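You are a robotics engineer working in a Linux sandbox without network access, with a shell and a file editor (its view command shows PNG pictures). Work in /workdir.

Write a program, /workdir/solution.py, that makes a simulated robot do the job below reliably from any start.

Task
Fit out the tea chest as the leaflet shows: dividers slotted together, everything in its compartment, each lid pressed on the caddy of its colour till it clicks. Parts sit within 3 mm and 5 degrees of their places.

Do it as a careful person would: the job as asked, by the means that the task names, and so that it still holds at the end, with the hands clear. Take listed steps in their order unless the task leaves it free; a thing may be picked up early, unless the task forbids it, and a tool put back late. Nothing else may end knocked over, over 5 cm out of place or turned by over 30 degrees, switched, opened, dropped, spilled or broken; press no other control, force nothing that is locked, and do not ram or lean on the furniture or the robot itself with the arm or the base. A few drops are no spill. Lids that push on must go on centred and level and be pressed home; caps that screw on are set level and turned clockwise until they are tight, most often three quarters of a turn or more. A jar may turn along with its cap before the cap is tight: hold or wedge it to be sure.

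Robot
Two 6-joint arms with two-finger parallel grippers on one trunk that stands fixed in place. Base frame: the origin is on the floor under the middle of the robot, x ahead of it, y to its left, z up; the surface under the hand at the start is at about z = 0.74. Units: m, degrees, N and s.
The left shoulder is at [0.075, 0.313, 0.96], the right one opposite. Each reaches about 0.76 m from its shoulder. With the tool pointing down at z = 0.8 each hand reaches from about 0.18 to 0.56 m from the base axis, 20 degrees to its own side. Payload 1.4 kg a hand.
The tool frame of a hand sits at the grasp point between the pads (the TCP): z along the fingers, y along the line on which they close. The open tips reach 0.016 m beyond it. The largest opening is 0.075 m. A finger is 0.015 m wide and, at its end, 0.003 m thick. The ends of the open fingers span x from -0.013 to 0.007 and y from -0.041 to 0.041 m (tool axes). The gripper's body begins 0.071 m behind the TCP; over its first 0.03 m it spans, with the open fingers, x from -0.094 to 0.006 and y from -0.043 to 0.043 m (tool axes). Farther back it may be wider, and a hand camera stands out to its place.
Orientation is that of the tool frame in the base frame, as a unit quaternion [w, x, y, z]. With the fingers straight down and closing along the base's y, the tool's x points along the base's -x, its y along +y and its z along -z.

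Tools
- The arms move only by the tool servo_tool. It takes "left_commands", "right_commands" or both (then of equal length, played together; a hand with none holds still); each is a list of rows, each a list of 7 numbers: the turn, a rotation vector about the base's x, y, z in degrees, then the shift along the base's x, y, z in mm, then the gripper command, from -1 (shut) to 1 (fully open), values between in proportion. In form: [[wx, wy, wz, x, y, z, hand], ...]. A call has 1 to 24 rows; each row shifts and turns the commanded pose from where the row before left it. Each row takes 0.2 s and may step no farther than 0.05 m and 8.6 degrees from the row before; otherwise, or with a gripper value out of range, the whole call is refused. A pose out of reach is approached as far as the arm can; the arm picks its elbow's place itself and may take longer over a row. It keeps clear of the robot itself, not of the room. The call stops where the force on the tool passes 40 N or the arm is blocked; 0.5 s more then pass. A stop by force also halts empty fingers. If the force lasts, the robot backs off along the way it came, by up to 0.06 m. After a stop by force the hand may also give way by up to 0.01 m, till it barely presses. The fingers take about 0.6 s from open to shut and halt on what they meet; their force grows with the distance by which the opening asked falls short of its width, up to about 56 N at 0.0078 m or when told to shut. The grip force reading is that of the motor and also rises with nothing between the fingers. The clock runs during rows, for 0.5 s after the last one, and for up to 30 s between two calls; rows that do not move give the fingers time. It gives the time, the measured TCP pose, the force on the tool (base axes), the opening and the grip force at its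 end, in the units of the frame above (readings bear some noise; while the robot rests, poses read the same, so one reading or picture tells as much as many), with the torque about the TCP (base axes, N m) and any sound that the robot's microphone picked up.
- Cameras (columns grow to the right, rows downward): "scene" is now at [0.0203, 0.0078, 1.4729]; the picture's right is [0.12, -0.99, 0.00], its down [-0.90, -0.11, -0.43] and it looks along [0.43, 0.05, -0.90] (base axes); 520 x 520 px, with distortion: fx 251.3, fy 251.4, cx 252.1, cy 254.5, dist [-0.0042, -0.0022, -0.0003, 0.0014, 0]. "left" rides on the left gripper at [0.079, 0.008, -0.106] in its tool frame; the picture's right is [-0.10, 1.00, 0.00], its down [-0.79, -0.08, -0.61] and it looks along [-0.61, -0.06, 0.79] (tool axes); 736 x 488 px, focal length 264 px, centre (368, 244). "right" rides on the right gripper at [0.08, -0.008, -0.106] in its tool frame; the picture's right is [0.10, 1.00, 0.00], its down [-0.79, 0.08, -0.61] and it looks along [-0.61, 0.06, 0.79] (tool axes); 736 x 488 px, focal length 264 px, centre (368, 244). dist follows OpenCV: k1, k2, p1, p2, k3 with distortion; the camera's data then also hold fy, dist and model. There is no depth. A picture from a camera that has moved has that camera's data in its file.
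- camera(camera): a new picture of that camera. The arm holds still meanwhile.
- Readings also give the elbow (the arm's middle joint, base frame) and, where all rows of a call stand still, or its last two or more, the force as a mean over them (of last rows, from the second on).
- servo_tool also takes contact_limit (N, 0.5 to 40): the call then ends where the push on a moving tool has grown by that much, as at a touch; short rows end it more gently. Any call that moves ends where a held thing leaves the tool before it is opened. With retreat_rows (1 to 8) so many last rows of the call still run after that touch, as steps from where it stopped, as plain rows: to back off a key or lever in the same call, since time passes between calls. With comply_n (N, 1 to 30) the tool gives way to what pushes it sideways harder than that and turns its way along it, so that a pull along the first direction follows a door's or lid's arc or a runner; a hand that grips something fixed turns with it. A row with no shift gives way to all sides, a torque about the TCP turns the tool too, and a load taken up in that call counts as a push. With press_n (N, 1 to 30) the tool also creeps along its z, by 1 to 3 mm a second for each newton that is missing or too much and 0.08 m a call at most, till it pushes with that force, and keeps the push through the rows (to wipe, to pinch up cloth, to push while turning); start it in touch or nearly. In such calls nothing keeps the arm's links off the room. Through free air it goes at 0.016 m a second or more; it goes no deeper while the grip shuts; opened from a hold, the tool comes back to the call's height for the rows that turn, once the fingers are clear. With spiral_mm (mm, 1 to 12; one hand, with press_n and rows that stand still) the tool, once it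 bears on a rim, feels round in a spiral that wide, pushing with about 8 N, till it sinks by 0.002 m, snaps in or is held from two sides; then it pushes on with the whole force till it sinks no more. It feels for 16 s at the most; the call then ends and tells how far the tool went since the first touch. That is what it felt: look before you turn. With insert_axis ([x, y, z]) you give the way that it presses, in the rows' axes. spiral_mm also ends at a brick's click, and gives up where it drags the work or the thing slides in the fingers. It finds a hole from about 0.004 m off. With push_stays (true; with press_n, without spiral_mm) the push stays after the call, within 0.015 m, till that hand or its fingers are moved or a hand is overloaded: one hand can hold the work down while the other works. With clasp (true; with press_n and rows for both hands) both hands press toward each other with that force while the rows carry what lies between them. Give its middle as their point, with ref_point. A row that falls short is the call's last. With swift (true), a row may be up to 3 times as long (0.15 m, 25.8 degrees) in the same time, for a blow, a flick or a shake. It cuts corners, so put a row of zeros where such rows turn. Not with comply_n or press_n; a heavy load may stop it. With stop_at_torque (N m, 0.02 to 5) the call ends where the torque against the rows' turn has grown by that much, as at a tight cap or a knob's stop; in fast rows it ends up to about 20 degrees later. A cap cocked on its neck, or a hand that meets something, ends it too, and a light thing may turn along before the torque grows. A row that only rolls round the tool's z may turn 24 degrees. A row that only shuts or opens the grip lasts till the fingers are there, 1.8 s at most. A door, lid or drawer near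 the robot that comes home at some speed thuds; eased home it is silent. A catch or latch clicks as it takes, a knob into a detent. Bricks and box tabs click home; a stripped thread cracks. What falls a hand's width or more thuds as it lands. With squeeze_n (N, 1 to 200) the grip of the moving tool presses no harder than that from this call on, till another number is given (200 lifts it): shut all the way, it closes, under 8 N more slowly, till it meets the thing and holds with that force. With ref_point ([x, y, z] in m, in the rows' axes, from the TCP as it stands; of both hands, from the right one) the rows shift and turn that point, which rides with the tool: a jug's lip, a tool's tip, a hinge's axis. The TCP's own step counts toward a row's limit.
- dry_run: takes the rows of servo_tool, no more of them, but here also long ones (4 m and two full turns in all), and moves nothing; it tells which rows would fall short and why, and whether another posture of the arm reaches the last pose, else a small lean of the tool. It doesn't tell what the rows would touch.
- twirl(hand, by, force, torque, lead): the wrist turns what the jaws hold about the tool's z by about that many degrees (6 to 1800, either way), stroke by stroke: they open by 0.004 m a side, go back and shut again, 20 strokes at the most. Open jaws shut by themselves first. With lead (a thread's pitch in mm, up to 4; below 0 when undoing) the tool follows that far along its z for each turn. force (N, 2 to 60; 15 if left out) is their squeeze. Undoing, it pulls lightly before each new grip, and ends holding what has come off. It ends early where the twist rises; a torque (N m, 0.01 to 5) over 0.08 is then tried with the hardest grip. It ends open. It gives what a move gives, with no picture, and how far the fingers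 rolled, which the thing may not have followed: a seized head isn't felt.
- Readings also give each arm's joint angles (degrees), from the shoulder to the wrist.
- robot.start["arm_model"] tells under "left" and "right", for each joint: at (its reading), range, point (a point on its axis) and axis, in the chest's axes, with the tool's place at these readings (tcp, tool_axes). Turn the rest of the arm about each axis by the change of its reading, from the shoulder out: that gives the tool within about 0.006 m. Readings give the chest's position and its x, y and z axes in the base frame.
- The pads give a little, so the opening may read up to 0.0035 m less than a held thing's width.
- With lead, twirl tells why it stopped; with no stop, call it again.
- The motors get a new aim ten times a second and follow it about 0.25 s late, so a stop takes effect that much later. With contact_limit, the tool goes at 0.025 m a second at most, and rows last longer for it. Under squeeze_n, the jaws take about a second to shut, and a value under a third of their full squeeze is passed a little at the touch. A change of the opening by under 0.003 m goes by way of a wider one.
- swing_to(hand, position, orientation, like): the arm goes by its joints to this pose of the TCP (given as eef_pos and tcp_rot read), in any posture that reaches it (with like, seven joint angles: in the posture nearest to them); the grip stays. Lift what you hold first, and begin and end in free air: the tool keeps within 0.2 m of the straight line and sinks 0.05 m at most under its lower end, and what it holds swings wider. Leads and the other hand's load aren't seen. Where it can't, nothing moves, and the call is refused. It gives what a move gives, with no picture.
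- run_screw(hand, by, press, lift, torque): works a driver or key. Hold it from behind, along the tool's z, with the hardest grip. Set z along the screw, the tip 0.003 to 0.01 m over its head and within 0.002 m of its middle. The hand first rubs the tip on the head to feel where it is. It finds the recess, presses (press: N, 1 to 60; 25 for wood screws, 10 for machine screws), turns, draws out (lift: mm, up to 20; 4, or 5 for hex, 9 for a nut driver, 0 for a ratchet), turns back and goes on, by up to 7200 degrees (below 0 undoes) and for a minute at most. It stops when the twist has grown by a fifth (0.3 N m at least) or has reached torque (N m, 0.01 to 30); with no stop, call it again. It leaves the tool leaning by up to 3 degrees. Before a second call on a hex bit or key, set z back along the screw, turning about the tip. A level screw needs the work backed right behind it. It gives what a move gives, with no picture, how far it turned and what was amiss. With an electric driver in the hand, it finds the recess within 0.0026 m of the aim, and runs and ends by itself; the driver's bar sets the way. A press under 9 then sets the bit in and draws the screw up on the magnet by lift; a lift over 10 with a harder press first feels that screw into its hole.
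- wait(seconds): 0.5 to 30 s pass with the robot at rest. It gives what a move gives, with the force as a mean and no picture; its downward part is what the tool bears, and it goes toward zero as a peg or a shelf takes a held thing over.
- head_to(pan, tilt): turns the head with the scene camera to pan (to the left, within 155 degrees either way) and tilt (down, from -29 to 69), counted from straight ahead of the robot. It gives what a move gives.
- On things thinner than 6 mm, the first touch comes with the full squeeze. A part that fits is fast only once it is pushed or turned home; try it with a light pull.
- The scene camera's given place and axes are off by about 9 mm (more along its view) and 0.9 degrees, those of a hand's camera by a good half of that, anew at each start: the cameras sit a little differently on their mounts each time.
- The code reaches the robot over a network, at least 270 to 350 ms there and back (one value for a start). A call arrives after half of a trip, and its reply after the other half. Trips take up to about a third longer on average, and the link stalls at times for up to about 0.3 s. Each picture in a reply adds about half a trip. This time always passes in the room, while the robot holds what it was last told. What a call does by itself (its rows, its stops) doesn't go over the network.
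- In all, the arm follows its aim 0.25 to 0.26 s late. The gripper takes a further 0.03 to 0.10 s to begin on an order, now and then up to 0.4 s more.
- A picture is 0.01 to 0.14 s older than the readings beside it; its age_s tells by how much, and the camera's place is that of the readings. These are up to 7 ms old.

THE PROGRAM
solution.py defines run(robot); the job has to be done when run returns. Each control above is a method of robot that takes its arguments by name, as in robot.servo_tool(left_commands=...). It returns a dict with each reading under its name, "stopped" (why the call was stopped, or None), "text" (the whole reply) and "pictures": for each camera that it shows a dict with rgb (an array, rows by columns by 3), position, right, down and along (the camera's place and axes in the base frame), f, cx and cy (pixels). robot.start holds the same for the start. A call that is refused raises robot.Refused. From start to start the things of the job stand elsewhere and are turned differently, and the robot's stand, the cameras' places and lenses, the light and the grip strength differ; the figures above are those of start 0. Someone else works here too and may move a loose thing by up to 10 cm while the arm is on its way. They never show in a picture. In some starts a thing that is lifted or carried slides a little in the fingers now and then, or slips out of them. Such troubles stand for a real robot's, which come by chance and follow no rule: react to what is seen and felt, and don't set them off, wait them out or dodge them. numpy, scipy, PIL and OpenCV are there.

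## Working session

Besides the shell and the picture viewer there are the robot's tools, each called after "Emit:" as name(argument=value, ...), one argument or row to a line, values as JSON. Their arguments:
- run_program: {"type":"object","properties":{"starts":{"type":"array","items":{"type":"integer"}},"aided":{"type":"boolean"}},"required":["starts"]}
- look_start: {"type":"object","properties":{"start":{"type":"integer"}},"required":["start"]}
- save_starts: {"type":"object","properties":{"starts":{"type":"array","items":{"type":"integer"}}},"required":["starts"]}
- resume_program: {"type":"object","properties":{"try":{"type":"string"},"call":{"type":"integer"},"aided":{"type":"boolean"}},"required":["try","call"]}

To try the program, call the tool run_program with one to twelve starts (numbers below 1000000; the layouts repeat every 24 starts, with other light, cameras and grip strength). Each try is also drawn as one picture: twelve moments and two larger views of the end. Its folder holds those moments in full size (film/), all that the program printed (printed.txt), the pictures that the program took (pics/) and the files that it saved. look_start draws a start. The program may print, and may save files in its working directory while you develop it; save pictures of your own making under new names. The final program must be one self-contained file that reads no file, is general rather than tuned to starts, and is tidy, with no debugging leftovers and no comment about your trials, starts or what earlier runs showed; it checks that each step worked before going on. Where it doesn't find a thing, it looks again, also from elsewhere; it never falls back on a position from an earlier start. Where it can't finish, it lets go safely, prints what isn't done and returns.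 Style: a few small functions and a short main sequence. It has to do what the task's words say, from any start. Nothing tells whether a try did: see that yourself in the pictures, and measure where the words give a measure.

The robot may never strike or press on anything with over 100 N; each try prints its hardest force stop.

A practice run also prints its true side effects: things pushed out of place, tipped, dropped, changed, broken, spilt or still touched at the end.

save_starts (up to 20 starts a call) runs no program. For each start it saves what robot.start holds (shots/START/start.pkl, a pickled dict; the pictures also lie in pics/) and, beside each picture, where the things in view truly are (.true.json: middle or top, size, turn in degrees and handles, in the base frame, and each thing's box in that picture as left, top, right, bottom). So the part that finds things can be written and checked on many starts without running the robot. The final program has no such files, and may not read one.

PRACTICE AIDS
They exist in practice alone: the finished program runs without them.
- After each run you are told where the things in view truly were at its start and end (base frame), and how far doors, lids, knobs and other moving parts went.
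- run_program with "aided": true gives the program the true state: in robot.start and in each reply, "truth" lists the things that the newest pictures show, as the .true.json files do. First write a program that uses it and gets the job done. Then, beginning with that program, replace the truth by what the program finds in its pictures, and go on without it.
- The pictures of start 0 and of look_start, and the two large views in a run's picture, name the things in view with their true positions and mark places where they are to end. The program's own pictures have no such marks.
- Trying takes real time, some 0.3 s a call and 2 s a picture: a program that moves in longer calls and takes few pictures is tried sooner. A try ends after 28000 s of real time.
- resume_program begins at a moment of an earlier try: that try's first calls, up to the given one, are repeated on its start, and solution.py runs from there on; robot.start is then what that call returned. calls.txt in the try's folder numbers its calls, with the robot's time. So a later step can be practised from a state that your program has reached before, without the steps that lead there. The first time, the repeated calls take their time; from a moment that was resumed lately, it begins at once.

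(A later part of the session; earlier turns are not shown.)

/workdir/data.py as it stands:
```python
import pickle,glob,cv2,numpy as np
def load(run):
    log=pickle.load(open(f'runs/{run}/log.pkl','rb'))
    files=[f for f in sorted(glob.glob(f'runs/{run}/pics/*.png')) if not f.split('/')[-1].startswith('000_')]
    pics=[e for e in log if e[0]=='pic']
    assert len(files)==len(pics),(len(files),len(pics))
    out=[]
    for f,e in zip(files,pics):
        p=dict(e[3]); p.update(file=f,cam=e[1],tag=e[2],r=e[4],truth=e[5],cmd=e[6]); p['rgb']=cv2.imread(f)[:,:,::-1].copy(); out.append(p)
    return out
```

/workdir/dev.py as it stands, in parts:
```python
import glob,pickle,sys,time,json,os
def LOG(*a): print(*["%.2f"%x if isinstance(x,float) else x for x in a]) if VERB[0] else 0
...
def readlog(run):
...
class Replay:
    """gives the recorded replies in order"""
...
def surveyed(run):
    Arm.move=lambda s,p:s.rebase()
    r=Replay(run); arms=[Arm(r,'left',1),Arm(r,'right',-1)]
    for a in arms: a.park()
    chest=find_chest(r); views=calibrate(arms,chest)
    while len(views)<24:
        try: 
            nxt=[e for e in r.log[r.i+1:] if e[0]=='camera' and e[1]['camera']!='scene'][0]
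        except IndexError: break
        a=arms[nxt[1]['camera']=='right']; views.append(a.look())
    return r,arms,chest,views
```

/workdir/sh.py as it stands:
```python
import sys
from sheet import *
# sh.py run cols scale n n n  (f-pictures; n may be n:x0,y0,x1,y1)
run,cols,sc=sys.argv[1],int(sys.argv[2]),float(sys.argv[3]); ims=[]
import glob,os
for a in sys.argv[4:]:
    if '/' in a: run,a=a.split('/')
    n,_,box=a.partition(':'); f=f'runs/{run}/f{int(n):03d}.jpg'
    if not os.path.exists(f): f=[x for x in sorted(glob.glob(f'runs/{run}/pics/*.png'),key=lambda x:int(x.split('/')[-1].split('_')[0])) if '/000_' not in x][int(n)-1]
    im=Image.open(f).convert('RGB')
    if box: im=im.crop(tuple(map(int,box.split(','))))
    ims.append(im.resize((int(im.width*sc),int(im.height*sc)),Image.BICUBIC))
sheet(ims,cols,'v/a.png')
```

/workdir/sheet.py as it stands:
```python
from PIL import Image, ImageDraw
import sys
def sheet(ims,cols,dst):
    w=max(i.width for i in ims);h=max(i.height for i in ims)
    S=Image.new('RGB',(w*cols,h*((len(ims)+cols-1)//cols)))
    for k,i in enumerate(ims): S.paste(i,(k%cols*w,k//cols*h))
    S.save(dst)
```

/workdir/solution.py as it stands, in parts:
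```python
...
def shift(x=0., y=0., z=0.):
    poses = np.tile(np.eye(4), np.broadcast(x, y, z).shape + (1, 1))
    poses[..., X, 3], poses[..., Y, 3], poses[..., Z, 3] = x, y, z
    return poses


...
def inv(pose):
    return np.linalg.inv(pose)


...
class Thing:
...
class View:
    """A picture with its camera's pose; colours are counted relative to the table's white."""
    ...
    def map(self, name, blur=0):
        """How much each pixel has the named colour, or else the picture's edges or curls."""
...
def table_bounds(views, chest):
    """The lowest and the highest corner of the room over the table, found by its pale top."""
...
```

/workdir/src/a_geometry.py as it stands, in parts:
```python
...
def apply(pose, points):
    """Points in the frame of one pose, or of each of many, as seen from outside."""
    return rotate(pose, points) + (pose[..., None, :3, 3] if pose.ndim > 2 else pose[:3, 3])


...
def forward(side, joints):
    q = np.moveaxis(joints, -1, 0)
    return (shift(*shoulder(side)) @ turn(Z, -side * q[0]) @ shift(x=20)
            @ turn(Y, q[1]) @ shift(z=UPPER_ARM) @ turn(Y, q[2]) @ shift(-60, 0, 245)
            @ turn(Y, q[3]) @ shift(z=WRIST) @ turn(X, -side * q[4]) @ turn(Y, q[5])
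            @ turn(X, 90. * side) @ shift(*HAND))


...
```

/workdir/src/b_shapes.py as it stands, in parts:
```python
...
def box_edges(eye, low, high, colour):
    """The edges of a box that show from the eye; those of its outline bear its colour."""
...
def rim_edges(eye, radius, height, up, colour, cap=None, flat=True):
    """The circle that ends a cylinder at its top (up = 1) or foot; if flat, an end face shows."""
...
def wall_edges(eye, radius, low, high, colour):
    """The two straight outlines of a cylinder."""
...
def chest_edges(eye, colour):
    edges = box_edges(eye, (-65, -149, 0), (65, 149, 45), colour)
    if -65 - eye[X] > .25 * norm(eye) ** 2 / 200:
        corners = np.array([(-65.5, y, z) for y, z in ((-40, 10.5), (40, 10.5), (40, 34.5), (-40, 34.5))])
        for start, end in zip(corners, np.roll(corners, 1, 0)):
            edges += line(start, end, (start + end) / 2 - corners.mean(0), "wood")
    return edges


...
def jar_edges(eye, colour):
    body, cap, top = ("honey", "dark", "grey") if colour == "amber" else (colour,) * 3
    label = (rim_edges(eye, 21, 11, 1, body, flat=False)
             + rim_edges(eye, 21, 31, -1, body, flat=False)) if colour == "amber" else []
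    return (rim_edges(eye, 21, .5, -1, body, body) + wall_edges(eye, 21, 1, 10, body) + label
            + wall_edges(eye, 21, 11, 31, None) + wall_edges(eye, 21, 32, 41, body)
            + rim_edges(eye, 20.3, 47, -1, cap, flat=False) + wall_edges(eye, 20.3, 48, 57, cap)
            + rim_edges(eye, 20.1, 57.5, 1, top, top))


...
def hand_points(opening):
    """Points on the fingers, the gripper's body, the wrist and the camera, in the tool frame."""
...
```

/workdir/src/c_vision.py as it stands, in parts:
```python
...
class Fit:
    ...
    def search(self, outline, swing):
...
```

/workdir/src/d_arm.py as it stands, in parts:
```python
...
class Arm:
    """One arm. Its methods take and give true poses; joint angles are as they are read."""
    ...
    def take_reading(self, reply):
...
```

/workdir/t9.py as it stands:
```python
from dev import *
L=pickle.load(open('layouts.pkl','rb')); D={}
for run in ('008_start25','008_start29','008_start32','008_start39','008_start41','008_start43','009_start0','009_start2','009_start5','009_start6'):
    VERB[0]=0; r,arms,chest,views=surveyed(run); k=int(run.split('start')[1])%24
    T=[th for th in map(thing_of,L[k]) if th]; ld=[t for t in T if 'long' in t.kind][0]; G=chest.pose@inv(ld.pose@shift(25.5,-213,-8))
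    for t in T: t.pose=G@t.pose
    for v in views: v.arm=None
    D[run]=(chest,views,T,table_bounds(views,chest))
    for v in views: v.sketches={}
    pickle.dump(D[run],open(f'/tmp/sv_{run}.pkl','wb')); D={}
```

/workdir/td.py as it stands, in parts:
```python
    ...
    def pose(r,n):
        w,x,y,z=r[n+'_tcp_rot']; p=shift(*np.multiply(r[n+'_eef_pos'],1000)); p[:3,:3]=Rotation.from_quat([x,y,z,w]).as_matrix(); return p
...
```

```bash
cd /workdir && cat mock.py | head -60; ls runs/012_start5 | head -30; cat ta.py; cat t7.py
```

```text
from dev import *
class Mock:
    """ideal arms; blank pictures"""
    class Refused(Exception): pass
    def __init__(s,start,last=None):
        s.start=start; s.r={k:v for k,v in (last or start).items() if k!='pictures'}; s.r['stopped']=None; s.r['text']=''; s.calls=s.pics=s.rows=0; s.width=lambda name:4
        s.mount={n:inv(s.pose(n,start))@camera_pose(start['pictures'][n]) for n in('left','right')}
    def pose(s,n,r=None):
        r=r or s.r; w,x,y,z=r[n+'_tcp_rot']; p=shift(*np.multiply(r[n+'_eef_pos'],1000)); p[:3,:3]=Rotation.from_quat([x,y,z,w]).as_matrix(); return p
    def servo_tool(s,**kw):
        s.calls+=1
        for n in('left','right'):
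            rows=kw.get(n+'_commands')
            if rows is None: continue
            assert 1<=len(rows)<=24; p=s.pose(n); s.rows+=len(rows)
            for r in rows:
                r=np.array(r); assert norm(r[:3])<=8.6 and norm(r[3:6])<=50 and abs(r[6])<=1,r
                p=stepped(p,np.r_[r[3:6],r[:3]])
            x,y,z,w=Rotation.from_matrix(p[:3,:3]).as_quat(); s.r=dict(s.r); s.r[n+'_tcp_rot']=[w,x,y,z]; s.r[n+'_eef_pos']=list(place_of(p)/1000); s.r[n+'_grip_width']=((r[6]+1)*37.5 or s.width(n))/1000
        return s.r
    def camera(s,camera):
        s.pics+=1; p=dict(s.start['pictures'][camera])
        if camera!='scene': T=s.pose(camera)@s.mount[camera]; p.update(position=place_of(T)/1000,right=T[:3,0],down=T[:3,1],along=T[:3,2])
        return dict(s.r,pictures={camera:p})
class FakeFit:
    def __init__(s,view,edges_of,start,pivot,spread,solids=()):
        Outline(view,edges_of,start,solids); s.pose=start; s.offset=np.zeros(6); s.spread=np.full(6,.1); s.shown=s.support=s.tint=s.quality=1.
class Switch:
    def __init__(s,run): s.r=Replay(run); s.start=s.r.start; s.Refused=s.r.Refused
    def __getattr__(s,name):
        def call(**kw):
            import dev
            try: return getattr(s.r,name)(**kw)
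            except End: s.r=Mock(s.start,s.r.last); dev.Fit=FakeFit; dev.FRICTION[:]=0; print('== mock'); return getattr(s.r,name)(**kw)
        return call
if __name__=='__main__':
    import dev; exec(open(sys.argv[1]).read(),dev.__dict__); dev.run(Switch(sys.argv[2]))
FakeFit.found=lambda s:True
calls.txt
f026.jpg
f027.jpg
f028.jpg
f029.jpg
f030.jpg
f031.jpg
f032.jpg
f033.jpg
f034.jpg
f035.jpg
f036.jpg
f037.jpg
f038.jpg
f039.jpg
f040.jpg
f041.jpg
f042.jpg
f043.jpg
f044.jpg
f045.jpg
f046.jpg
f047.jpg
f048.jpg
f049.jpg
f050.jpg
f051.jpg
f052.jpg
f053.jpg
f054.jpg
from dev import *
def mkview(e,f=263.5,cx=368,cy=244):
    v=View(dict(rgb=cv2.imread(e['file'])[:,:,::-1].copy(),f=f,cx=cx,cy=cy),e['pose'],e['white']); v.cover(e['tool'],e['opening']); return v
if __name__=='__main__':
  ch=Thing('chest','brown')
  for run in('012_start5','012_start6'):
    E=[e for e in pickle.load(open(f'/tmp/rp_{run}.pkl','rb')) if e['text']=='chest']
    for e in E[::len(E)//12]:
        row=[]
        for f in(255,259,263.5,268,272):
            v=mkview(e,f); fit=Fit(v,ch.edges,e['fit'],e['fit'],(5,5,5,2,2,2),e['solids']); fit.refine(3);fit.refine(2)
            px,n,fo,w,sh,miss=fit.debug; row.append('%.2f/%.2f'%(fit.support,np.sqrt(np.average(np.minimum(miss**2,1),weights=w))))
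            if f==263.5: off=untwist(inv(e['fit'])@fit.pose)
        print(run,e['pic'],e['arm'],'q %.2f'%e['q'],*row,off)
from dev import *
for run in sys.argv[1:]:
    VERB[0]=int(os.environ.get("V",0)); chest,views,T,bounds=pickle.load(open(f'/tmp/sv_{run}.pkl','rb')); P=[Thing(k,c) for k,c,_ in LEAFLET]; t=time.process_time()
    detect(views,P+[chest],P,np.minimum(bounds[:, :2] + [[15, 35], [-35, -35]], 860).T); out=[]
    for p in P:
        if p.pose is None: out.append(f'**{p} missing'); continue
        C=[(place_of(p.middle())-place_of(t.middle())+[0,0,8*(p.kind=='lid')],t.tilt) for t in T if str(t)==str(p)]
        if C:
            d,tl=min(C,key=lambda d:norm(d[0]))
            if norm(d)>9 or abs(lean_of(p.pose)-tl)>4: out.append('%s %s %d/%d'%(p,np.round(d).astype(int),lean_of(p.pose),tl))
    print(run,'%.0fs'%(time.process_time()-t),out,flush=True)
    pickle.dump((chest.pose,bounds,[(p.kind,p.colour,p.pose) for p in P]),open(f'v/det_{run}.pkl','wb'))
```

```bash
cd /workdir && for r in 0 1 8 13; do echo == $r; grep -E "sight|take |gripped" runs/012_start$r/out.txt | grep -E "lid" | sed -E "s/  +/ /g; s/\[ /[/g" | cut -c1-170 | head -14; done; echo; grep -E "long divider" runs/012_start2/out.txt | sed -E "s/  +/ /g; s/\[ /[/g" | cut -c1-190 | head -12; grep -E "divider" runs/012_start22/out.txt | sed -E "s/  +/ /g; s/\[ /[/g" | cut -c1-190 | head -30
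```

```text
== 0
[199 p57 t401] sight green lid [1.5 -1.68 2.38 -0.28 0.46 1.02] q 0.91 0.87 shown 1.00 [0.38 0.37 0.77 0.69 1.26 3.48]
[199 p57 t401] take green lid right 8.37 tilt 6.52 10.00 at [341.47 -421.88 740.05 14.88 1.71 -5.33]
[201 p58 t404] sight green lid [0.55 0.42 0.57 -0.16 -1.75 -0.16] q 0.88 0.92 shown 1.00 [0.38 0.33 0.55 1.12 0.66 3.81]
[203 p58 t409] gripped green lid 48.40 [3.66 0.44 1.69 0.29 -1.06 -0.05]
[211 p59 t434] sight green lid [-2.52 -6.64 -5.86 2.15 1.78 -0.44] q 0.97 0.97 shown 1.00 [0.34 0.37 0.73 0.7 0.92 3.58]
[211 p59 t434] take green lid left 3.46 tilt 12.20 15.00 at [329.69 91.43 734.14 2.88 0.49 59.55]
[213 p60 t437] sight green lid [1.43 -1.61 2.53 -0.87 -0.61 -0.92] q 0.91 0.92 shown 1.00 [0.43 0.33 0.45 0.54 0.36 3.95]
[219 p60 t445] gripped green lid 47.80 [0.48 -0.07 1.09 -0.4 0.06 -0.06]
== 1
[204 p64 t435] sight green lid [3.24 4. 0.41 9.42 -3.1 -1.81] q 0.56 0.92 shown 1.00 [0.49 0.46 0.87 1.08 0.97 3.34]
[204 p64 t435] take green lid right 4.00 tilt 23.68 30.00 at [417.32 -519.57 742.83 -0.94 6.38 -10.89]
[206 p65 t439] sight green lid [3.12 2.31 0.52 13.38 -4.3 -5.68] q 0.76 0.90 shown 1.00 [1. 0.33 0.8 0.52 0.41 3.3 ]
[212 p65 t448] gripped green lid 47.40 [1.8 -1.5 1.09 -0.47 -0.59 0.15]
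== 8
[184 p51 t356] sight green lid [2.41 7. 3.3 -0.78 1.02 -1.19] q 0.88 0.99 shown 1.00 [0.46 0.38 0.54 0.66 0.54 1.96]
[184 p51 t356] take green lid right 11.04 tilt 34.42 35.00 at [587.78 -651.88 736.51 -0.5 1.08 4.54]
[186 p52 t359] sight green lid [0.38 1.09 0.98 0.33 -1.35 1.74] q 0.91 0.94 shown 1.00 [0.46 0.33 0.39 0.3 0.27 3.69]
[193 p52 t368] gripped green lid 47.60 [1.36 -1.62 1.91 -0.17 -0.35 0.17]
[230 p58 t437] sight green lid [-3.13 -0.37 -5.12 -1.17 2.21 0.79] q 0.97 0.96 shown 1.00 [0.44 0.34 0.56 0.72 0.39 1.94]
[230 p58 t437] take green lid right 3.79 tilt 22.50 25.00 at [377.92 -183.71 734.88 -0.77 2.39 20.78]
[232 p59 t439] sight green lid [0.94 -0.33 1.54 0.69 -0.79 -0.02] q 0.85 0.96 shown 1.00 [0.45 0.33 0.43 0.48 0.32 3.85]
[235 p59 t445] gripped green lid 46.80 [-0. 0.7 1.99 -0. -0.2 -0.01]
== 13
[163 p46 t318] sight green lid [0.47 -2.36 9. -0.71 0.09 -0.16] q 0.88 0.92 shown 1.00 [0.38 0.5 0.6 0.54 0.63 2.75]
[163 p46 t318] take green lid right 4.68 tilt 28.18 30.00 at [453.58 -474.83 742.81 1.61 -1.1 21.32]
[165 p47 t321] sight green lid [0.02 -0.01 1.56 -1.75 0.66 -0.41] q 0.72 0.97 shown 1.00 [0.5 0.33 0.42 0.33 0.31 3.9 ]
[168 p47 t327] gripped green lid 47.70 [-0.06 -0.73 2.11 -0.22 -0.08 0.16]

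[55 p25 t121] examine wood long divider False [445.39 244.81 764.9 ] 0.63 [315.61 291.57 764.66 -0.49 -1.15 179.91]
[55 p25 t121] examine wood long divider False [379.65 93.84 764.9 ] 0.72 [488.41 95.69 754.44 -2.1 -0.03 -0.25]
[55 p25 t121] PLAN wood long divider at y = 0 mm right 1.19
[57 p26 t156] sight wood long divider [-2.52 5.09 0.5 1.23 0.33 0.31] q 0.88 0.89 shown 1.00 [1.18 0.32 3.51 0.24 0.54 0.11]
[57 p26 t156] take wood long divider right 1.14 tilt 9.74 10.00 at [485.9 100.08 735.95 -0.87 0.3 0.06]
[59 p27 t159] sight wood long divider [-0.02 1.07 0.6 0.55 0.47 0.1 ] q 0.91 0.99 shown 0.89 [0.83 0.33 1.77 0.21 0.41 0.11]
[63 p27 t165] PLAN wood long divider at y = 0 mm right 1.14
[65 p28 t167] sight wood long divider [-0.7 0.61 1.28 0.33 -0.54 -0.18] q 0.94 0.93 shown 1.00 [1.19 0.34 3.38 0.25 0.53 0.11]
[65 p28 t167] take wood long divider right 1.08 tilt 9.78 10.00 at [485.17 101.76 737.83 0. 0.22 -0.01]
[67 p29 t170] sight wood long divider [0.48 0.09 0.57 -0.43 0.41 0.06] q 0.96 0.93 shown 0.82 [0.85 0.34 1.75 0.22 0.4 0.11]
[72 p29 t177] gripped wood long divider 12.40 [0.39 -1.18 -3. -0.55 0.07 0.18]
[73 p29 t178] SETBACK the wood long divider was missed
[53 p24 t111] examine wood long divider False [433.04 347.03 764.9 ] 0.52 [520.99 344.09 762.55 -0.2 0.13 -0.2 ]
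[53 p24 t111] examine wood long divider False [366.97 347.03 764.9 ] 0.61 [496.13 346.44 760.38 0.27 7.36 179.3 ]
[53 p24 t111] examine wood long divider False [483.87 347.03 764.9 ] 0.51 [567.15 343.98 760.98 -0.11 0.75 -0.38]
[53 p24 t111] examine wood long divider False [427.96 391.38 764.9 ] 0.50 [602.91 343.77 761.1 1.25 0.07 179.57]
[53 p24 t111] examine wood long divider False [397.46 347.03 764.9 ] 0.55 [495.93 346.66 760.54 -0.53 6.72 179.68]
[53 p24 t111] examine wood long divider False [458.46 385.04 764.9 ] 0.57 [496.21 346.98 761.14 0.09 7.58 179.38]
[53 p24 t111] examine wood long divider False [382.21 435.72 764.9 ] 0.47 [496.9 346.68 761.52 -0.16 8.9 179.26]
[53 p24 t111] examine wood short divider False [433.04 347.03 764.9 ] 0.78 [416.23 388.98 765.19 -0.6 -0.04 -0.59]
[53 p24 t111] examine wood short divider False [433.04 347.03 764.9 ] 0.65 [486.8 345.18 767.51 0.34 -0.71 0.01]
[53 p24 t111] examine wood short divider False [366.97 347.03 764.9 ] 0.67 [476.8 345.76 763.78 0.13 -1.35 -0.44]
[53 p24 t111] examine wood short divider False [366.97 347.03 764.9 ] 0.68 [411.5 348.95 766.04 -2.39 -0.71 -1.46]
[53 p24 t111] examine wood short divider False [382.21 435.72 764.9 ] 0.76 [416.62 439.42 765.73 0.03 -0.23 -0.44]
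[53 p24 t111] examine wood long divider False [575.36 347.03 764.9 ] 0.63 [503.59 345.87 760.15 -0.09 -0.03 -0.37]
[53 p24 t111] examine wood long divider False [392.38 492.74 764.9 ] 0.30 [499.41 489.65 763.46 0.5 0.01 -0.17]
[53 p24 t111] examine wood long divider False [427.96 492.74 764.9 ] 0.29 [333.03 542.41 760.77 0.36 -2.76 179.67]
[53 p24 t111] examine wood long divider False [616.02 347.03 764.9 ] 0.65 [501.05 343.19 759.78 2.1 0.02 -0.88]
[53 p24 t111] examine wood long divider False [458.46 543.42 764.9 ] 0.25 [330.62 542.19 765.65 1.86 0.22 -0.36]
[53 p24 t111] examine wood long divider False [392.38 543.42 764.9 ] 0.29 [499.43 489.59 762.89 0.05 -0.71 179.84]
[53 p24 t111] examine wood long divider False [427.96 543.42 764.9 ] 0.24 [471.5 541.69 762.98 1.67 -0.08 -0.17]
[53 p24 t111] examine wood long divider False [575.36 347.03 764.9 ] 0.63 [503.59 345.87 760.15 -0.09 -0.03 -0.37]
[53 p24 t111] examine wood long divider False [616.02 347.03 764.9 ] 0.65 [501.05 343.19 759.78 2.1 0.02 -0.88]
 [482. 606. 1000.]] missing ['wood long divider', 'red caddy']
[79 p36 t194] examine wood long divider False [412.71 543.42 764.9 ] 0.49 [502.7 542.16 761.24 -0.22 -0.48 -0.33]
[79 p36 t194] examine wood long divider False [443.21 543.42 764.9 ] 0.48 [501.88 540.76 763.8 -0.57 -0.05 179.76]
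[79 p36 t194] examine wood long divider False [372.05 543.42 764.9 ] 0.47 [501.76 540.27 764.67 0.24 -0.63 -0.4 ]
[79 p36 t194] examine wood long divider False [392.38 492.74 764.9 ] 0.39 [368.96 490.88 762.92 1.06 -0.88 -0.51]
[79 p36 t194] examine wood long divider False [438.13 492.74 764.9 ] 0.46 [335.88 542.29 761.24 -0.21 0.43 179.85]
[79 p36 t194] examine wood long divider False [473.71 543.42 764.9 ] 0.47 [501.97 541.06 763.23 -0.37 -0.04 179.81]
[79 p36 t194] examine wood long divider False [468.62 492.74 764.9 ] 0.46 [336.69 542.81 760.33 -0.06 0.56 179.9 ]
[79 p36 t194] search wood long divider [502.86 542.08 742.24 -0.22 -0.48 -0.33]
```

```bash
cd /workdir && grep -n -B12 -A6 "left the tool" runs/012_start1/out.txt | sed -E "s/  +/ /g; s/\[ /[/g" | cut -c1-220; grep -c "left the tool" runs/012_start*/out.txt; cat runs/012_start1/printed.txt | tail -20 | cut -c1-300
```

```text
257-[154 p51 t333] destination False [376.92 60.79 740. -0. 0. 50. ] tilt 60.40
258-[156 p51 t342] move right 35 miss [-2.59 -6.09 -4.59 -0.86 0.57 -0.47] F [-0.7 0.5 1. ]
259-[157 p51 t344] lean right 3 miss [2.93 3.71 4.32 0.64 -0.53 0.36] F [-1.9 -1.5 -0.9] [0.05, -0.06, -0.06]
260-[159 p51 t348] move right 8 miss [3.65 3.56 4.46 0.79 -0.6 0.4 ] F [0.1 0.4 -1.9]
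261-[159 p51 t348] PLAN red caddy at y = 0 mm right 3.37
262-[160 p51 t352] move right 8 miss [-1.42 0.26 0.52 -0.13 -0.23 0.11] F [-2.2 -1.8 -0.1]
263-[161 p52 t352] sight red caddy [-2.14 -0.64 -1.22 -0.2 0.19 0.91] q 0.84 0.76 shown 1.00 [0.37 0.33 0.41 0.22 0.2 2.29]
264-[161 p52 t352] take red caddy right 3.37 tilt 24.72 25.00 at [378.21 64.52 738.78 -0.1 0.27 50.91]
265-[162 p52 t354] move right 3 miss [-0.05 0.03 -1.82 0.23 0.06 0.08] F [1.8 0.8 1.6]
266-[163 p53 t354] sight red caddy [0.33 -0.45 0.84 -0.08 0.17 -0.81] q 0.76 0.80 shown 1.00 [0.36 0.33 0.37 0.2 0.2 3.13]
267-[164 p53 t357] move right 4 miss [0.76 -0.37 0.98 0.03 0.11 -0.04] F [1.1 1.2 0.8]
268-[165 p53 t359] gripped red caddy 44.30 [0.38 -0.09 0.8 -0.14 0.04 -0.29]
269:[166 p53 t361] TEXT stopped in row 8 (right hand): the held thing left the tool; the commanded pose is now the measured one
270-[166 p53 t361] SETBACK the red caddy has slipped out
271-[167 p53 t367] move right 18 miss [-2.14 2.02 2.97 0.05 -0.3 0.01] F [1.5 1.6 1.5]
272-[167 p53 t367] survey left 41.58 78.20
273-[168 p53 t371] move left 17 miss [0.64 -1.63 -0.27 -0.29 0.02 -0.28] F [-2.3 1.9 -0.7]
274-[169 p54 t371] survey left 31.07 35.81
275-[170 p54 t375] move left 8 miss [1.4 3.01 -0.27 -0.04 -0.09 0. ] F [-3.9 0.6 -1. ]
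runs/012_start0/out.txt:0
runs/012_start1/out.txt:1
runs/012_start13/out.txt:0
runs/012_start2/out.txt:0
runs/012_start22/out.txt:0
runs/012_start5/out.txt:0
runs/012_start6/out.txt:0
runs/012_start8/out.txt:0
Trying again: the red caddy has slipped out.
Trying again: the right arm was stopped: stopped in row 8 (right hand): the arm was blocked; the commanded pose is now the measured one.
Trying again: the green caddy is not where it was.
 middle
    return (self.pose if pose is None else pose) @ shift(z=self.size[Z] / 2)
           ~~~~~~~~~~~~~~~~~~~~~~~~~~~~~~~~~~~~~~^~~~~~~~~~~~~~~~~~~~~~~~~~~
ValueError: matmul: Input operand 0 does not have enough dimensions (has 0, gufunc core with signature (n?,k),(k,m?)->(n?,m?) requires 1)
```

```bash
cd /workdir && cat > /tmp/x.py <<'E'
import sys; sys.path.insert(0,'/workdir')
from dev import *
L=readlog('012_start1')
for i in (165,166,167):
    n,k,r=L[i]
    print(i,n,np.round(np.array(k.get('right_commands',[[0]*7]))[:9,3:6].cumsum(0)).tolist(),r['right_eef_pos'],r['right_grip_width'],r['clock'])
for i in range(167,185):
    for t in L[i][2].get('truth') or []:
        if t['name']=='red caddy': print(i,t['centre'],t['tilt'])
E
python3 /tmp/x.py; python3 sh.py 012_start22 3 0.66 14 15 16 17 18 19; grep -n "survey" runs/012_start22/out.txt | head -14
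```

```text
165 servo_tool [[0.0, 0.0, 0.0], [0.0, 0.0, 0.0]] [0.3845, 0.0697, 0.8025] 0.0443 359.1
166 servo_tool [[3.0, 1.0, 32.0], [4.0, 0.0, 55.0], [4.0, -0.0, 78.0], [3.0, -0.0, 101.0], [3.0, -0.0, 101.0], [31.0, -18.0, 95.0], [58.0, -37.0, 95.0], [84.0, -59.0, 95.0], [109.0, -83.0, 95.0]] [0.4224, 0.0447, 0.8967] 0.0 361.6
167 servo_tool [[-0.0, -0.0, -0.0], [5.0, -34.0, 18.0], [8.0, -66.0, 33.0], [8.0, -98.0, 46.0], [5.0, -129.0, 59.0], [-1.0, -160.0, 70.0], [-10.0, -189.0, 81.0], [-21.0, -216.0, 90.0], [-34.0, -243.0, 98.0]] [0.2288, -0.3281, 1.0237] 0.0749 367.1
44:[29 p13 t69] survey left 93.37 277.84
46:[31 p14 t72] survey left 68.71 179.79
48:[33 p15 t75] survey left 40.38 110.49
50:[35 p16 t78] survey left 21.62 68.70
52:[37 p17 t80] survey left 17.22 45.96
54:[39 p18 t84] survey left 9.15 26.05
57:[42 p19 t91] survey right 80.70 207.32
59:[44 p20 t95] survey right 63.16 123.42
61:[46 p21 t98] survey right 27.87 58.08
63:[48 p22 t101] survey right 14.22 27.80
65:[50 p23 t104] survey right 4.99 11.24
67:[52 p24 t107] survey right 0.66 5.60
149:[53 p24 t111] survey left 107.09 397.80
151:[55 p25 t144] survey left 90.02 288.36
```

View /workdir/v/a.png

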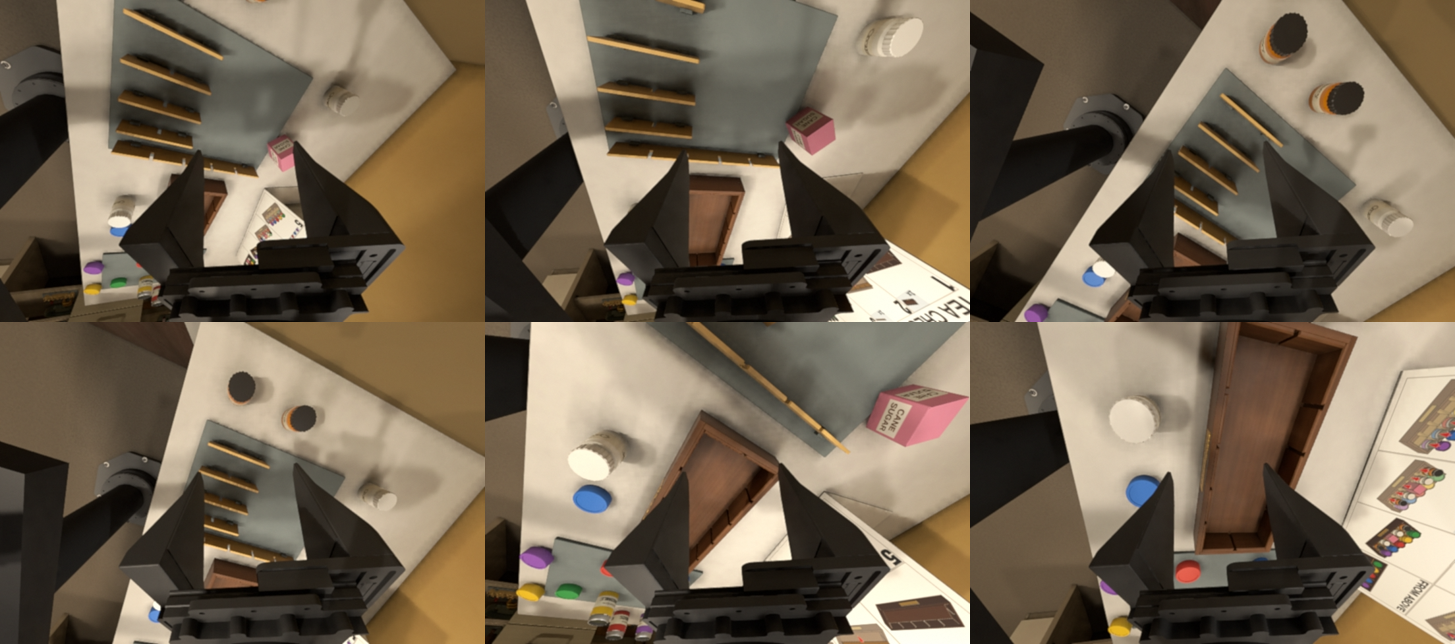

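```bash
cd /workdir && grep -h "TEXT" runs/012_start*/out.txt | sed -E 's/^\[[^]]*\] TEXT //; s/[0-9.]+/N/g' | sort | uniq -c | sort -rn | cut -c1-330; grep -n -B3 -A8 "robot's body" runs/012_start*/out.txt | head -40 | sed -E "s/  +/ /g; s/\[ /[/g" | cut -c1-260
```

```text
     10 right hand out of reach, approached as far as the arm can: row N (row N: the arm would meet the other arm; short by N m and N degrees)
      8 stopped in row N (right hand): the arm was blocked; the commanded pose is now the measured one
      5 heard: snap
      4 right hand out of reach, approached as far as the arm can: row N (row N: the arm would meet the robot's body; short by N m and N degrees)
      3 stopped in row N (right hand): the force on the tool passed its limit at N N (the readings are from after the stop); the commanded pose is now the measured one
      1 stopped in row N (right hand): the held thing left the tool; the commanded pose is now the measured one
      1 stopped in row N (left hand): the arm was blocked; the commanded pose is now the measured one
runs/012_start13/out.txt-117-[59 p26 t161] move right 2 miss [-0.68 2.62 -1.68 0.09 0.38 -0.11] F [0.1 0.2 0.6]
runs/012_start13/out.txt-118-[60 p27 t161] sight green caddy [0.77 1.03 0.15 0.1 0.03 0.77] q 0.74 0.80 shown 1.00 [0.37 0.33 0.37 0.2 0.22 3.02]
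runs/012_start13/out.txt-119-[61 p27 t163] nudge [-0.71 1.34 -1.77 0.18 0.1 0.02]
runs/012_start13/out.txt:120:[62 p27 t165] TEXT right hand out of reach, approached as far as the arm can: row 4 (row 4: the arm would meet the robot's body; short by 0.006 m and 0.0 degrees)
runs/012_start13/out.txt-121-[62 p27 t165] move right 4 miss [-0.25 -0.97 6.45 -0.08 0.15 -0.3 ] F [-0.2 0.6 1.6]
runs/012_start13/out.txt:122:[63 p27 t166] TEXT right hand out of reach, approached as far as the arm can: row 1 (row 1: the arm would meet the robot's body; short by 0.005 m and 0.0 degrees)
runs/012_start13/out.txt-123-[63 p27 t166] nudge [-0.35 -0.97 6.45 -0.08 0.15 -0.3 ]
runs/012_start13/out.txt:124:[64 p27 t167] TEXT right hand out of reach, approached as far as the arm can: row 1 (row 1: the arm would meet the robot's body; short by 0.004 m and 0.0 degrees)
runs/012_start13/out.txt-125-[64 p27 t167] nudge [-0.35 -0.97 6.35 -0.08 0.15 -0.3 ]
runs/012_start13/out.txt:126:[65 p27 t168] TEXT right hand out of reach, approached as far as the arm can: row 1 (row 1: the arm would meet the robot's body; short by 0.005 m and 0.0 degrees)
runs/012_start13/out.txt-127-[65 p27 t168] nudge [-0.35 -0.97 6.35 -0.08 0.15 -0.3 ]
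runs/012_start13/out.txt-128-[66 p27 t170] gripped green caddy 44.30 [-0.63 -0.58 6.05 -0.14 0.19 -0.06]
runs/012_start13/out.txt-129-[68 p27 t177] move right 26 miss [-1.62 0.24 -2.55 -0.16 0.09 0.04] F [9. 6.1 1. ]
runs/012_start13/out.txt-130-[69 p28 t177] chest right [-0.1 0.1 -0.5 -0.11 0.08 0.05] q 1.00 shown 0.28 [0.57 0.51 0.76 0.32 0.24 0.22]
runs/012_start13/out.txt-131-[69 p28 t177] load green caddy by right [-0.69 0.02 0.02 -0.04 0.05 0.02] q 0.76 0.81 shown 0.89 [0.34 0.34 0.39 0.35 0.25 0.54]
runs/012_start13/out.txt-132-[69 p28 t177] TRUTH held green caddy [27.26 111.63 89.86 -0.11 0.13 40.03] [('long divider', [0.488, 0.146, 0.767], 0.0, 0), ('green tea caddy', [0.54, 0.044, 0.86], -33.0, 0), ('green caddy lid', [0.448, -0.467, 0.756], 180.0, 0)]
runs/012_start13/out.txt-133-[69 p28 t177] destination True [549.55 40.57 746.24 -0.08 0.11 33.32] tilt 29.80
runs/012_start13/out.txt-134-[70 p28 t180] move right 4 miss [0.7 -1.71 2.31 -0.17 -0.16 -0.06] F [1.7 0.2 -0.6]
```

```bash
cd /workdir && cat > /tmp/x.py <<'E'
import sys; sys.path.insert(0,'/workdir')
from dev import *
L=readlog('012_start13')
r=L[62][2]; a=Arm(Replay('012_start13'),'right',-1); a.take_reading(r)
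print(a.joints, r['right_elbow'], r['right_joint angles']); T=forward(-1,a.joints); print(T)
P=apply(T,hand_points(62)); print(P[np.argsort(P[:,0])[:6]])
for run in glob.glob('runs/012*'):
    L=readlog(run[5:]); lo=[]
    for n,k,r in L:
        if n=='servo_tool':
            for name,side in(('left',1),('right',-1)):
                if name+'_commands' in k:
                    a=Arm.__new__(Arm); a.name=name; a.side=side; a.load=None; a.take_reading(r); P=apply(forward(side,a.joints),hand_points(62)); i=P[:,0].argmin(); lo.append((*P[i].round(),name,'body' in r['text']))
    print(run,sorted(set(lo))[:5])
E
python3 /tmp/x.py 2>&1 | sed 's/np.float64//g'
```

```text
[-32.19   2.37 149.87  -1.63  85.51  -3.23] [0.0864, -0.3148, 1.2243] [-32.3, 2.4, 0.0, 149.8, -1.6, 85.4, -3.3]
[[  -0.76    0.46    0.46  300.6 ]
 [   0.41    0.89   -0.19 -439.  ]
 [  -0.49    0.04   -0.87  804.3 ]
 [   0.      0.      0.      1.  ]]
[[ 160.37 -394.68  868.15]
 [ 174.05 -400.52  842.09]
 [ 180.45 -355.57  869.93]
 [ 181.77 -406.3   881.98]
 [ 194.13 -361.4   843.87]
 [ 195.45 -412.13  855.92]]
runs/012_start6 [((108.0), (-345.0), (1131.0), 'right', False), ((109.0), (347.0), (1128.0), 'left', False), ((110.0), (348.0), (1127.0), 'left', False), ((111.0), (-349.0), (1128.0), 'right', False), ((111.0), (348.0), (1124.0), 'left', False)]
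runs/012_start22 [((108.0), (-350.0), (1127.0), 'right', False), ((108.0), (-349.0), (1125.0), 'right', False), ((109.0), (-305.0), (1125.0), 'right', False), ((110.0), (-348.0), (1127.0), 'right', False), ((110.0), (-305.0), (1126.0), 'right', False)]
runs/012_start2 [((110.0), (-349.0), (1126.0), 'right', False), ((111.0), (-353.0), (1125.0), 'right', False), ((111.0), (-349.0), (1123.0), 'right', False), ((111.0), (-348.0), (1128.0), 'right', False), ((111.0), (300.0), (1124.0), 'left', False)]
runs/012_start13 [((109.0), (345.0), (1129.0), 'left', False), ((111.0), (-348.0), (1130.0), 'right', False), ((111.0), (304.0), (1125.0), 'left', False), ((112.0), (-350.0), (1127.0), 'right', False), ((112.0), (-348.0), (1129.0), 'right', False)]
runs/012_start1 [((108.0), (-347.0), (1127.0), 'right', False), ((110.0), (-347.0), (1130.0), 'right', False), ((111.0), (-352.0), (1126.0), 'right', False), ((111.0), (-347.0), (1126.0), 'right', False), ((111.0), (348.0), (1125.0), 'left', False)]
runs/012_start0 [((108.0), (-305.0), (1124.0), 'right', False), ((109.0), (-350.0), (1123.0), 'right', False), ((110.0), (348.0), (1124.0), 'left', False), ((111.0), (-347.0), (1130.0), 'right', False), ((111.0), (-304.0), (1128.0), 'right', False)]
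runs/012_start5 [((111.0), (-346.0), (1124.0), 'right', False), ((111.0), (-345.0), (1126.0), 'right', False), ((111.0), (347.0), (1127.0), 'left', False), ((112.0), (-349.0), (1132.0), 'right', False), ((112.0), (-348.0), (1128.0), 'right', False)]
runs/012_start8 [((103.0), (-368.0), (1102.0), 'right', False), ((110.0), (-349.0), (1129.0), 'right', False), ((111.0), (-347.0), (1126.0), 'right', False), ((111.0), (347.0), (1127.0), 'left', False), ((112.0), (-347.0), (1128.0), 'right', False)]
```

```bash
cd /workdir && cp -r src old/src_012 && python3 - <<'E'
import re
s=open('src/b_shapes.py').read()
s=s.replace("box_edges(eye, (-65, -149, 0), (65, 149, 45), colour)","box_edges(eye, (-64.85, -149, 0), (64.85, 149, 45.2), colour)")
s=s.replace("[(-65.5, y, z) for y, z in ((-40, 10.5), (40, 10.5), (40, 34.5), (-40, 34.5))]","[(-65.6, y, z) for y, z in ((-40, 11.6), (40, 11.6), (40, 34.7), (-40, 34.7))]")
s=s.replace("rim_edges(eye, 21, .5, -1, body, body)","rim_edges(eye, 21, 1.2, -1, body, body)")
s=s.replace("rim_edges(eye, 20.3, 47, -1, cap, flat=False) + wall_edges(eye, 20.3, 48, 57, cap)","rim_edges(eye, 20.3, 45.5, -1, cap, flat=False) + wall_edges(eye, 20.3, 46, 57, cap)")
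s=s.replace("rim_edges(eye, 20.1, 57.5, 1, top, top)","rim_edges(eye, 20.4, 57.5, 1, top, top)")
open('src/b_shapes.py','w').write(s)
s=open('dev.py').read()
s=s.replace("while len(views)<24:","m=re.search(r'p(\\d+) t\\d+\\] bounds',open(f'/workdir/runs/{run}/out.txt').read()) if os.path.exists(f'/workdir/runs/{run}/out.txt') else None\n    while len(views)<(int(m[1])-1 if m else 24):").replace("import glob,","import re,glob,")
open('dev.py','w').write(s)
s=open('t9.py').read()
s=re.sub(r"for run in \(.*\):","for run in sys.argv[1:]:",s)
open('t9.py','w').write(s)
E
(timeout 550 python3 t9.py 012_start0 012_start1 012_start13 012_start2 & timeout 550 python3 t9.py 012_start22 012_start5 012_start6 012_start8; wait); ls -la /tmp/sv_*; df -h /tmp | tail -1
```

```text
-rw-r--r-- 1 agent agent 34495254 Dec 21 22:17 /tmp/sv_008_start25.pkl
-rw-r--r-- 1 agent agent 34496035 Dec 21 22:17 /tmp/sv_008_start29.pkl
-rw-r--r-- 1 agent agent 34496035 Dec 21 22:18 /tmp/sv_008_start32.pkl
-rw-r--r-- 1 agent agent 34495516 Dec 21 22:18 /tmp/sv_008_start39.pkl
-rw-r--r-- 1 agent agent 34495516 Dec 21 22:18 /tmp/sv_008_start41.pkl
-rw-r--r-- 1 agent agent 34496035 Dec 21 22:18 /tmp/sv_008_start43.pkl
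-rw-r--r-- 1 agent agent 34495254 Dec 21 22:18 /tmp/sv_009_start0.pkl
-rw-r--r-- 1 agent agent 33058159 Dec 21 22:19 /tmp/sv_009_start2.pkl
-rw-r--r-- 1 agent agent 34496035 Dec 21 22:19 /tmp/sv_009_start5.pkl
-rw-r--r-- 1 agent agent 34495254 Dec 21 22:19 /tmp/sv_009_start6.pkl
-rw-r--r-- 1 agent agent 35932426 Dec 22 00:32 /tmp/sv_012_start0.pkl
-rw-r--r-- 1 agent agent 34495331 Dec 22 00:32 /tmp/sv_012_start1.pkl
-rw-r--r-- 1 agent agent 34495335 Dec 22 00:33 /tmp/sv_012_start13.pkl
-rw-r--r-- 1 agent agent 34495331 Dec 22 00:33 /tmp/sv_012_start2.pkl
/dev/vda        252G  3.0G   79G   4% /Traceback (most recent call last):
  File "/workdir/t9.py", line 4, in <module>
    VERB[0]=0; r,arms,chest,views=surveyed(run); k=int(run.split('start')[1])%24
                                  ~~~~~~~~^^^^^
  File "/workdir/dev.py", line 71, in surveyed
    chest=find_chest(r); views=calibrate(arms,chest)
                               ~~~~~~~~~^^^^^^^^^^^^
  File "<string>", line 952, in calibrate
  File "<string>", line 847, in look
KeyError: 'right'
```

```bash
cd /workdir && cat > t9.py <<'E'
# caches the survey of a run (replayed with its own solution.py) in /tmp/sv_<run>.pkl
from dev import *
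import types
L=pickle.load(open('layouts.pkl','rb'))
for run in sys.argv[1:]:
    src=open(f'runs/{run}/solution.py').read().split('import pickle, time, traceback')[0]
    m=types.ModuleType('m'); exec(src,m.__dict__); m.LOG=m.TRUTH=m.SHOW=lambda *a:0; got=[]
    def stop(views,things,*a): got[:]=views,things[0]; raise End
    m.detect=stop
    try: m.run(Replay(run))
    except End: pass
    views=[]
    for v in got[0]:
        w=View.__new__(View); w.__dict__.update(v.__dict__); w.arm=None; w.sketches={}; views.append(w)
    chest=Thing('chest','brown',got[1].pose); k=int(run.split('start')[1])%24
    T=[th for th in map(thing_of,L[k]) if th]; ld=[t for t in T if 'long' in t.kind][0]; G=chest.pose@inv(ld.pose@shift(25.5,-213,-8))
    for t in T: t.pose=G@t.pose
    b=table_bounds(views,chest)
    for v in views: v.sketches={}
    pickle.dump((chest,views,T,b),open(f'/tmp/sv_{run}.pkl','wb'))
E
(timeout 550 python3 t9.py 012_start22 012_start5 & timeout 550 python3 t9.py 012_start6 012_start8; wait); V=1 timeout 200 python3 t7.py 012_start22 | sed -E "s/  +/ /g; s/\[ /[/g" | grep -e "red caddy" -e 012_ | cut -c1-400
```

```text
examine red caddy False [443.21 -102.77 777. ] 0 
examine red caddy False [443.21 -71.09 777. ] 0 
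examine red caddy False [453.37 -134.44 777. ] 0 
examine red caddy False [860. -52.09 777. ] 0 
examine red caddy False [412.71 -71.09 777. ] 0 
examine red caddy False [407.63 -109.1 777. ] 0 
examine red caddy False [473.71 -109.1 777. ] 0 
examine red caddy True [443.21 -102.77 777. ] 0 
examine red caddy True [443.21 -71.09 777. ] 0 
examine red caddy True [453.37 -134.44 777. ] 0 
examine red caddy True [860. -52.09 777. ] 0 
examine red caddy True [412.71 -71.09 777. ] 0 
examine red caddy True [407.63 -109.1 777. ] 0 
examine red caddy True [473.71 -109.1 777. ] 0 
012_start22 82s ['**wood long divider missing', 'wood short divider [61 -41 -3] 1/0', 'wood short divider [-5 -38 -1] 2/0', '**red caddy missing', 'amber jar [0 13 -8] 13/0', 'amber jar [1 8 -6] 0/0']
```

```bash
cd /workdir && python3 sh.py 012_start22 3 0.66 20 21 22 23 24 9; python3 - <<'E'
import pickle
L=pickle.load(open('/workdir/layouts.pkl','rb'))
print([(t['name'],t['centre'],t['tilt']) for t in L[22] if 'caddy' in t['name']])
E
```

```text
[('green tea caddy', [0.705, -0.251, 0.77], 0), ('yellow tea caddy', [0.467, -0.245, 0.778], 0), ('red tea caddy', [0.531, -0.377, 0.77], 0), ('blue tea caddy', [0.597, -0.097, 0.778], 0), ('purple tea caddy', [0.609, -0.37, 0.77], 0), ('green caddy lid', [0.381, -0.24, 0.756], 0)]
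```

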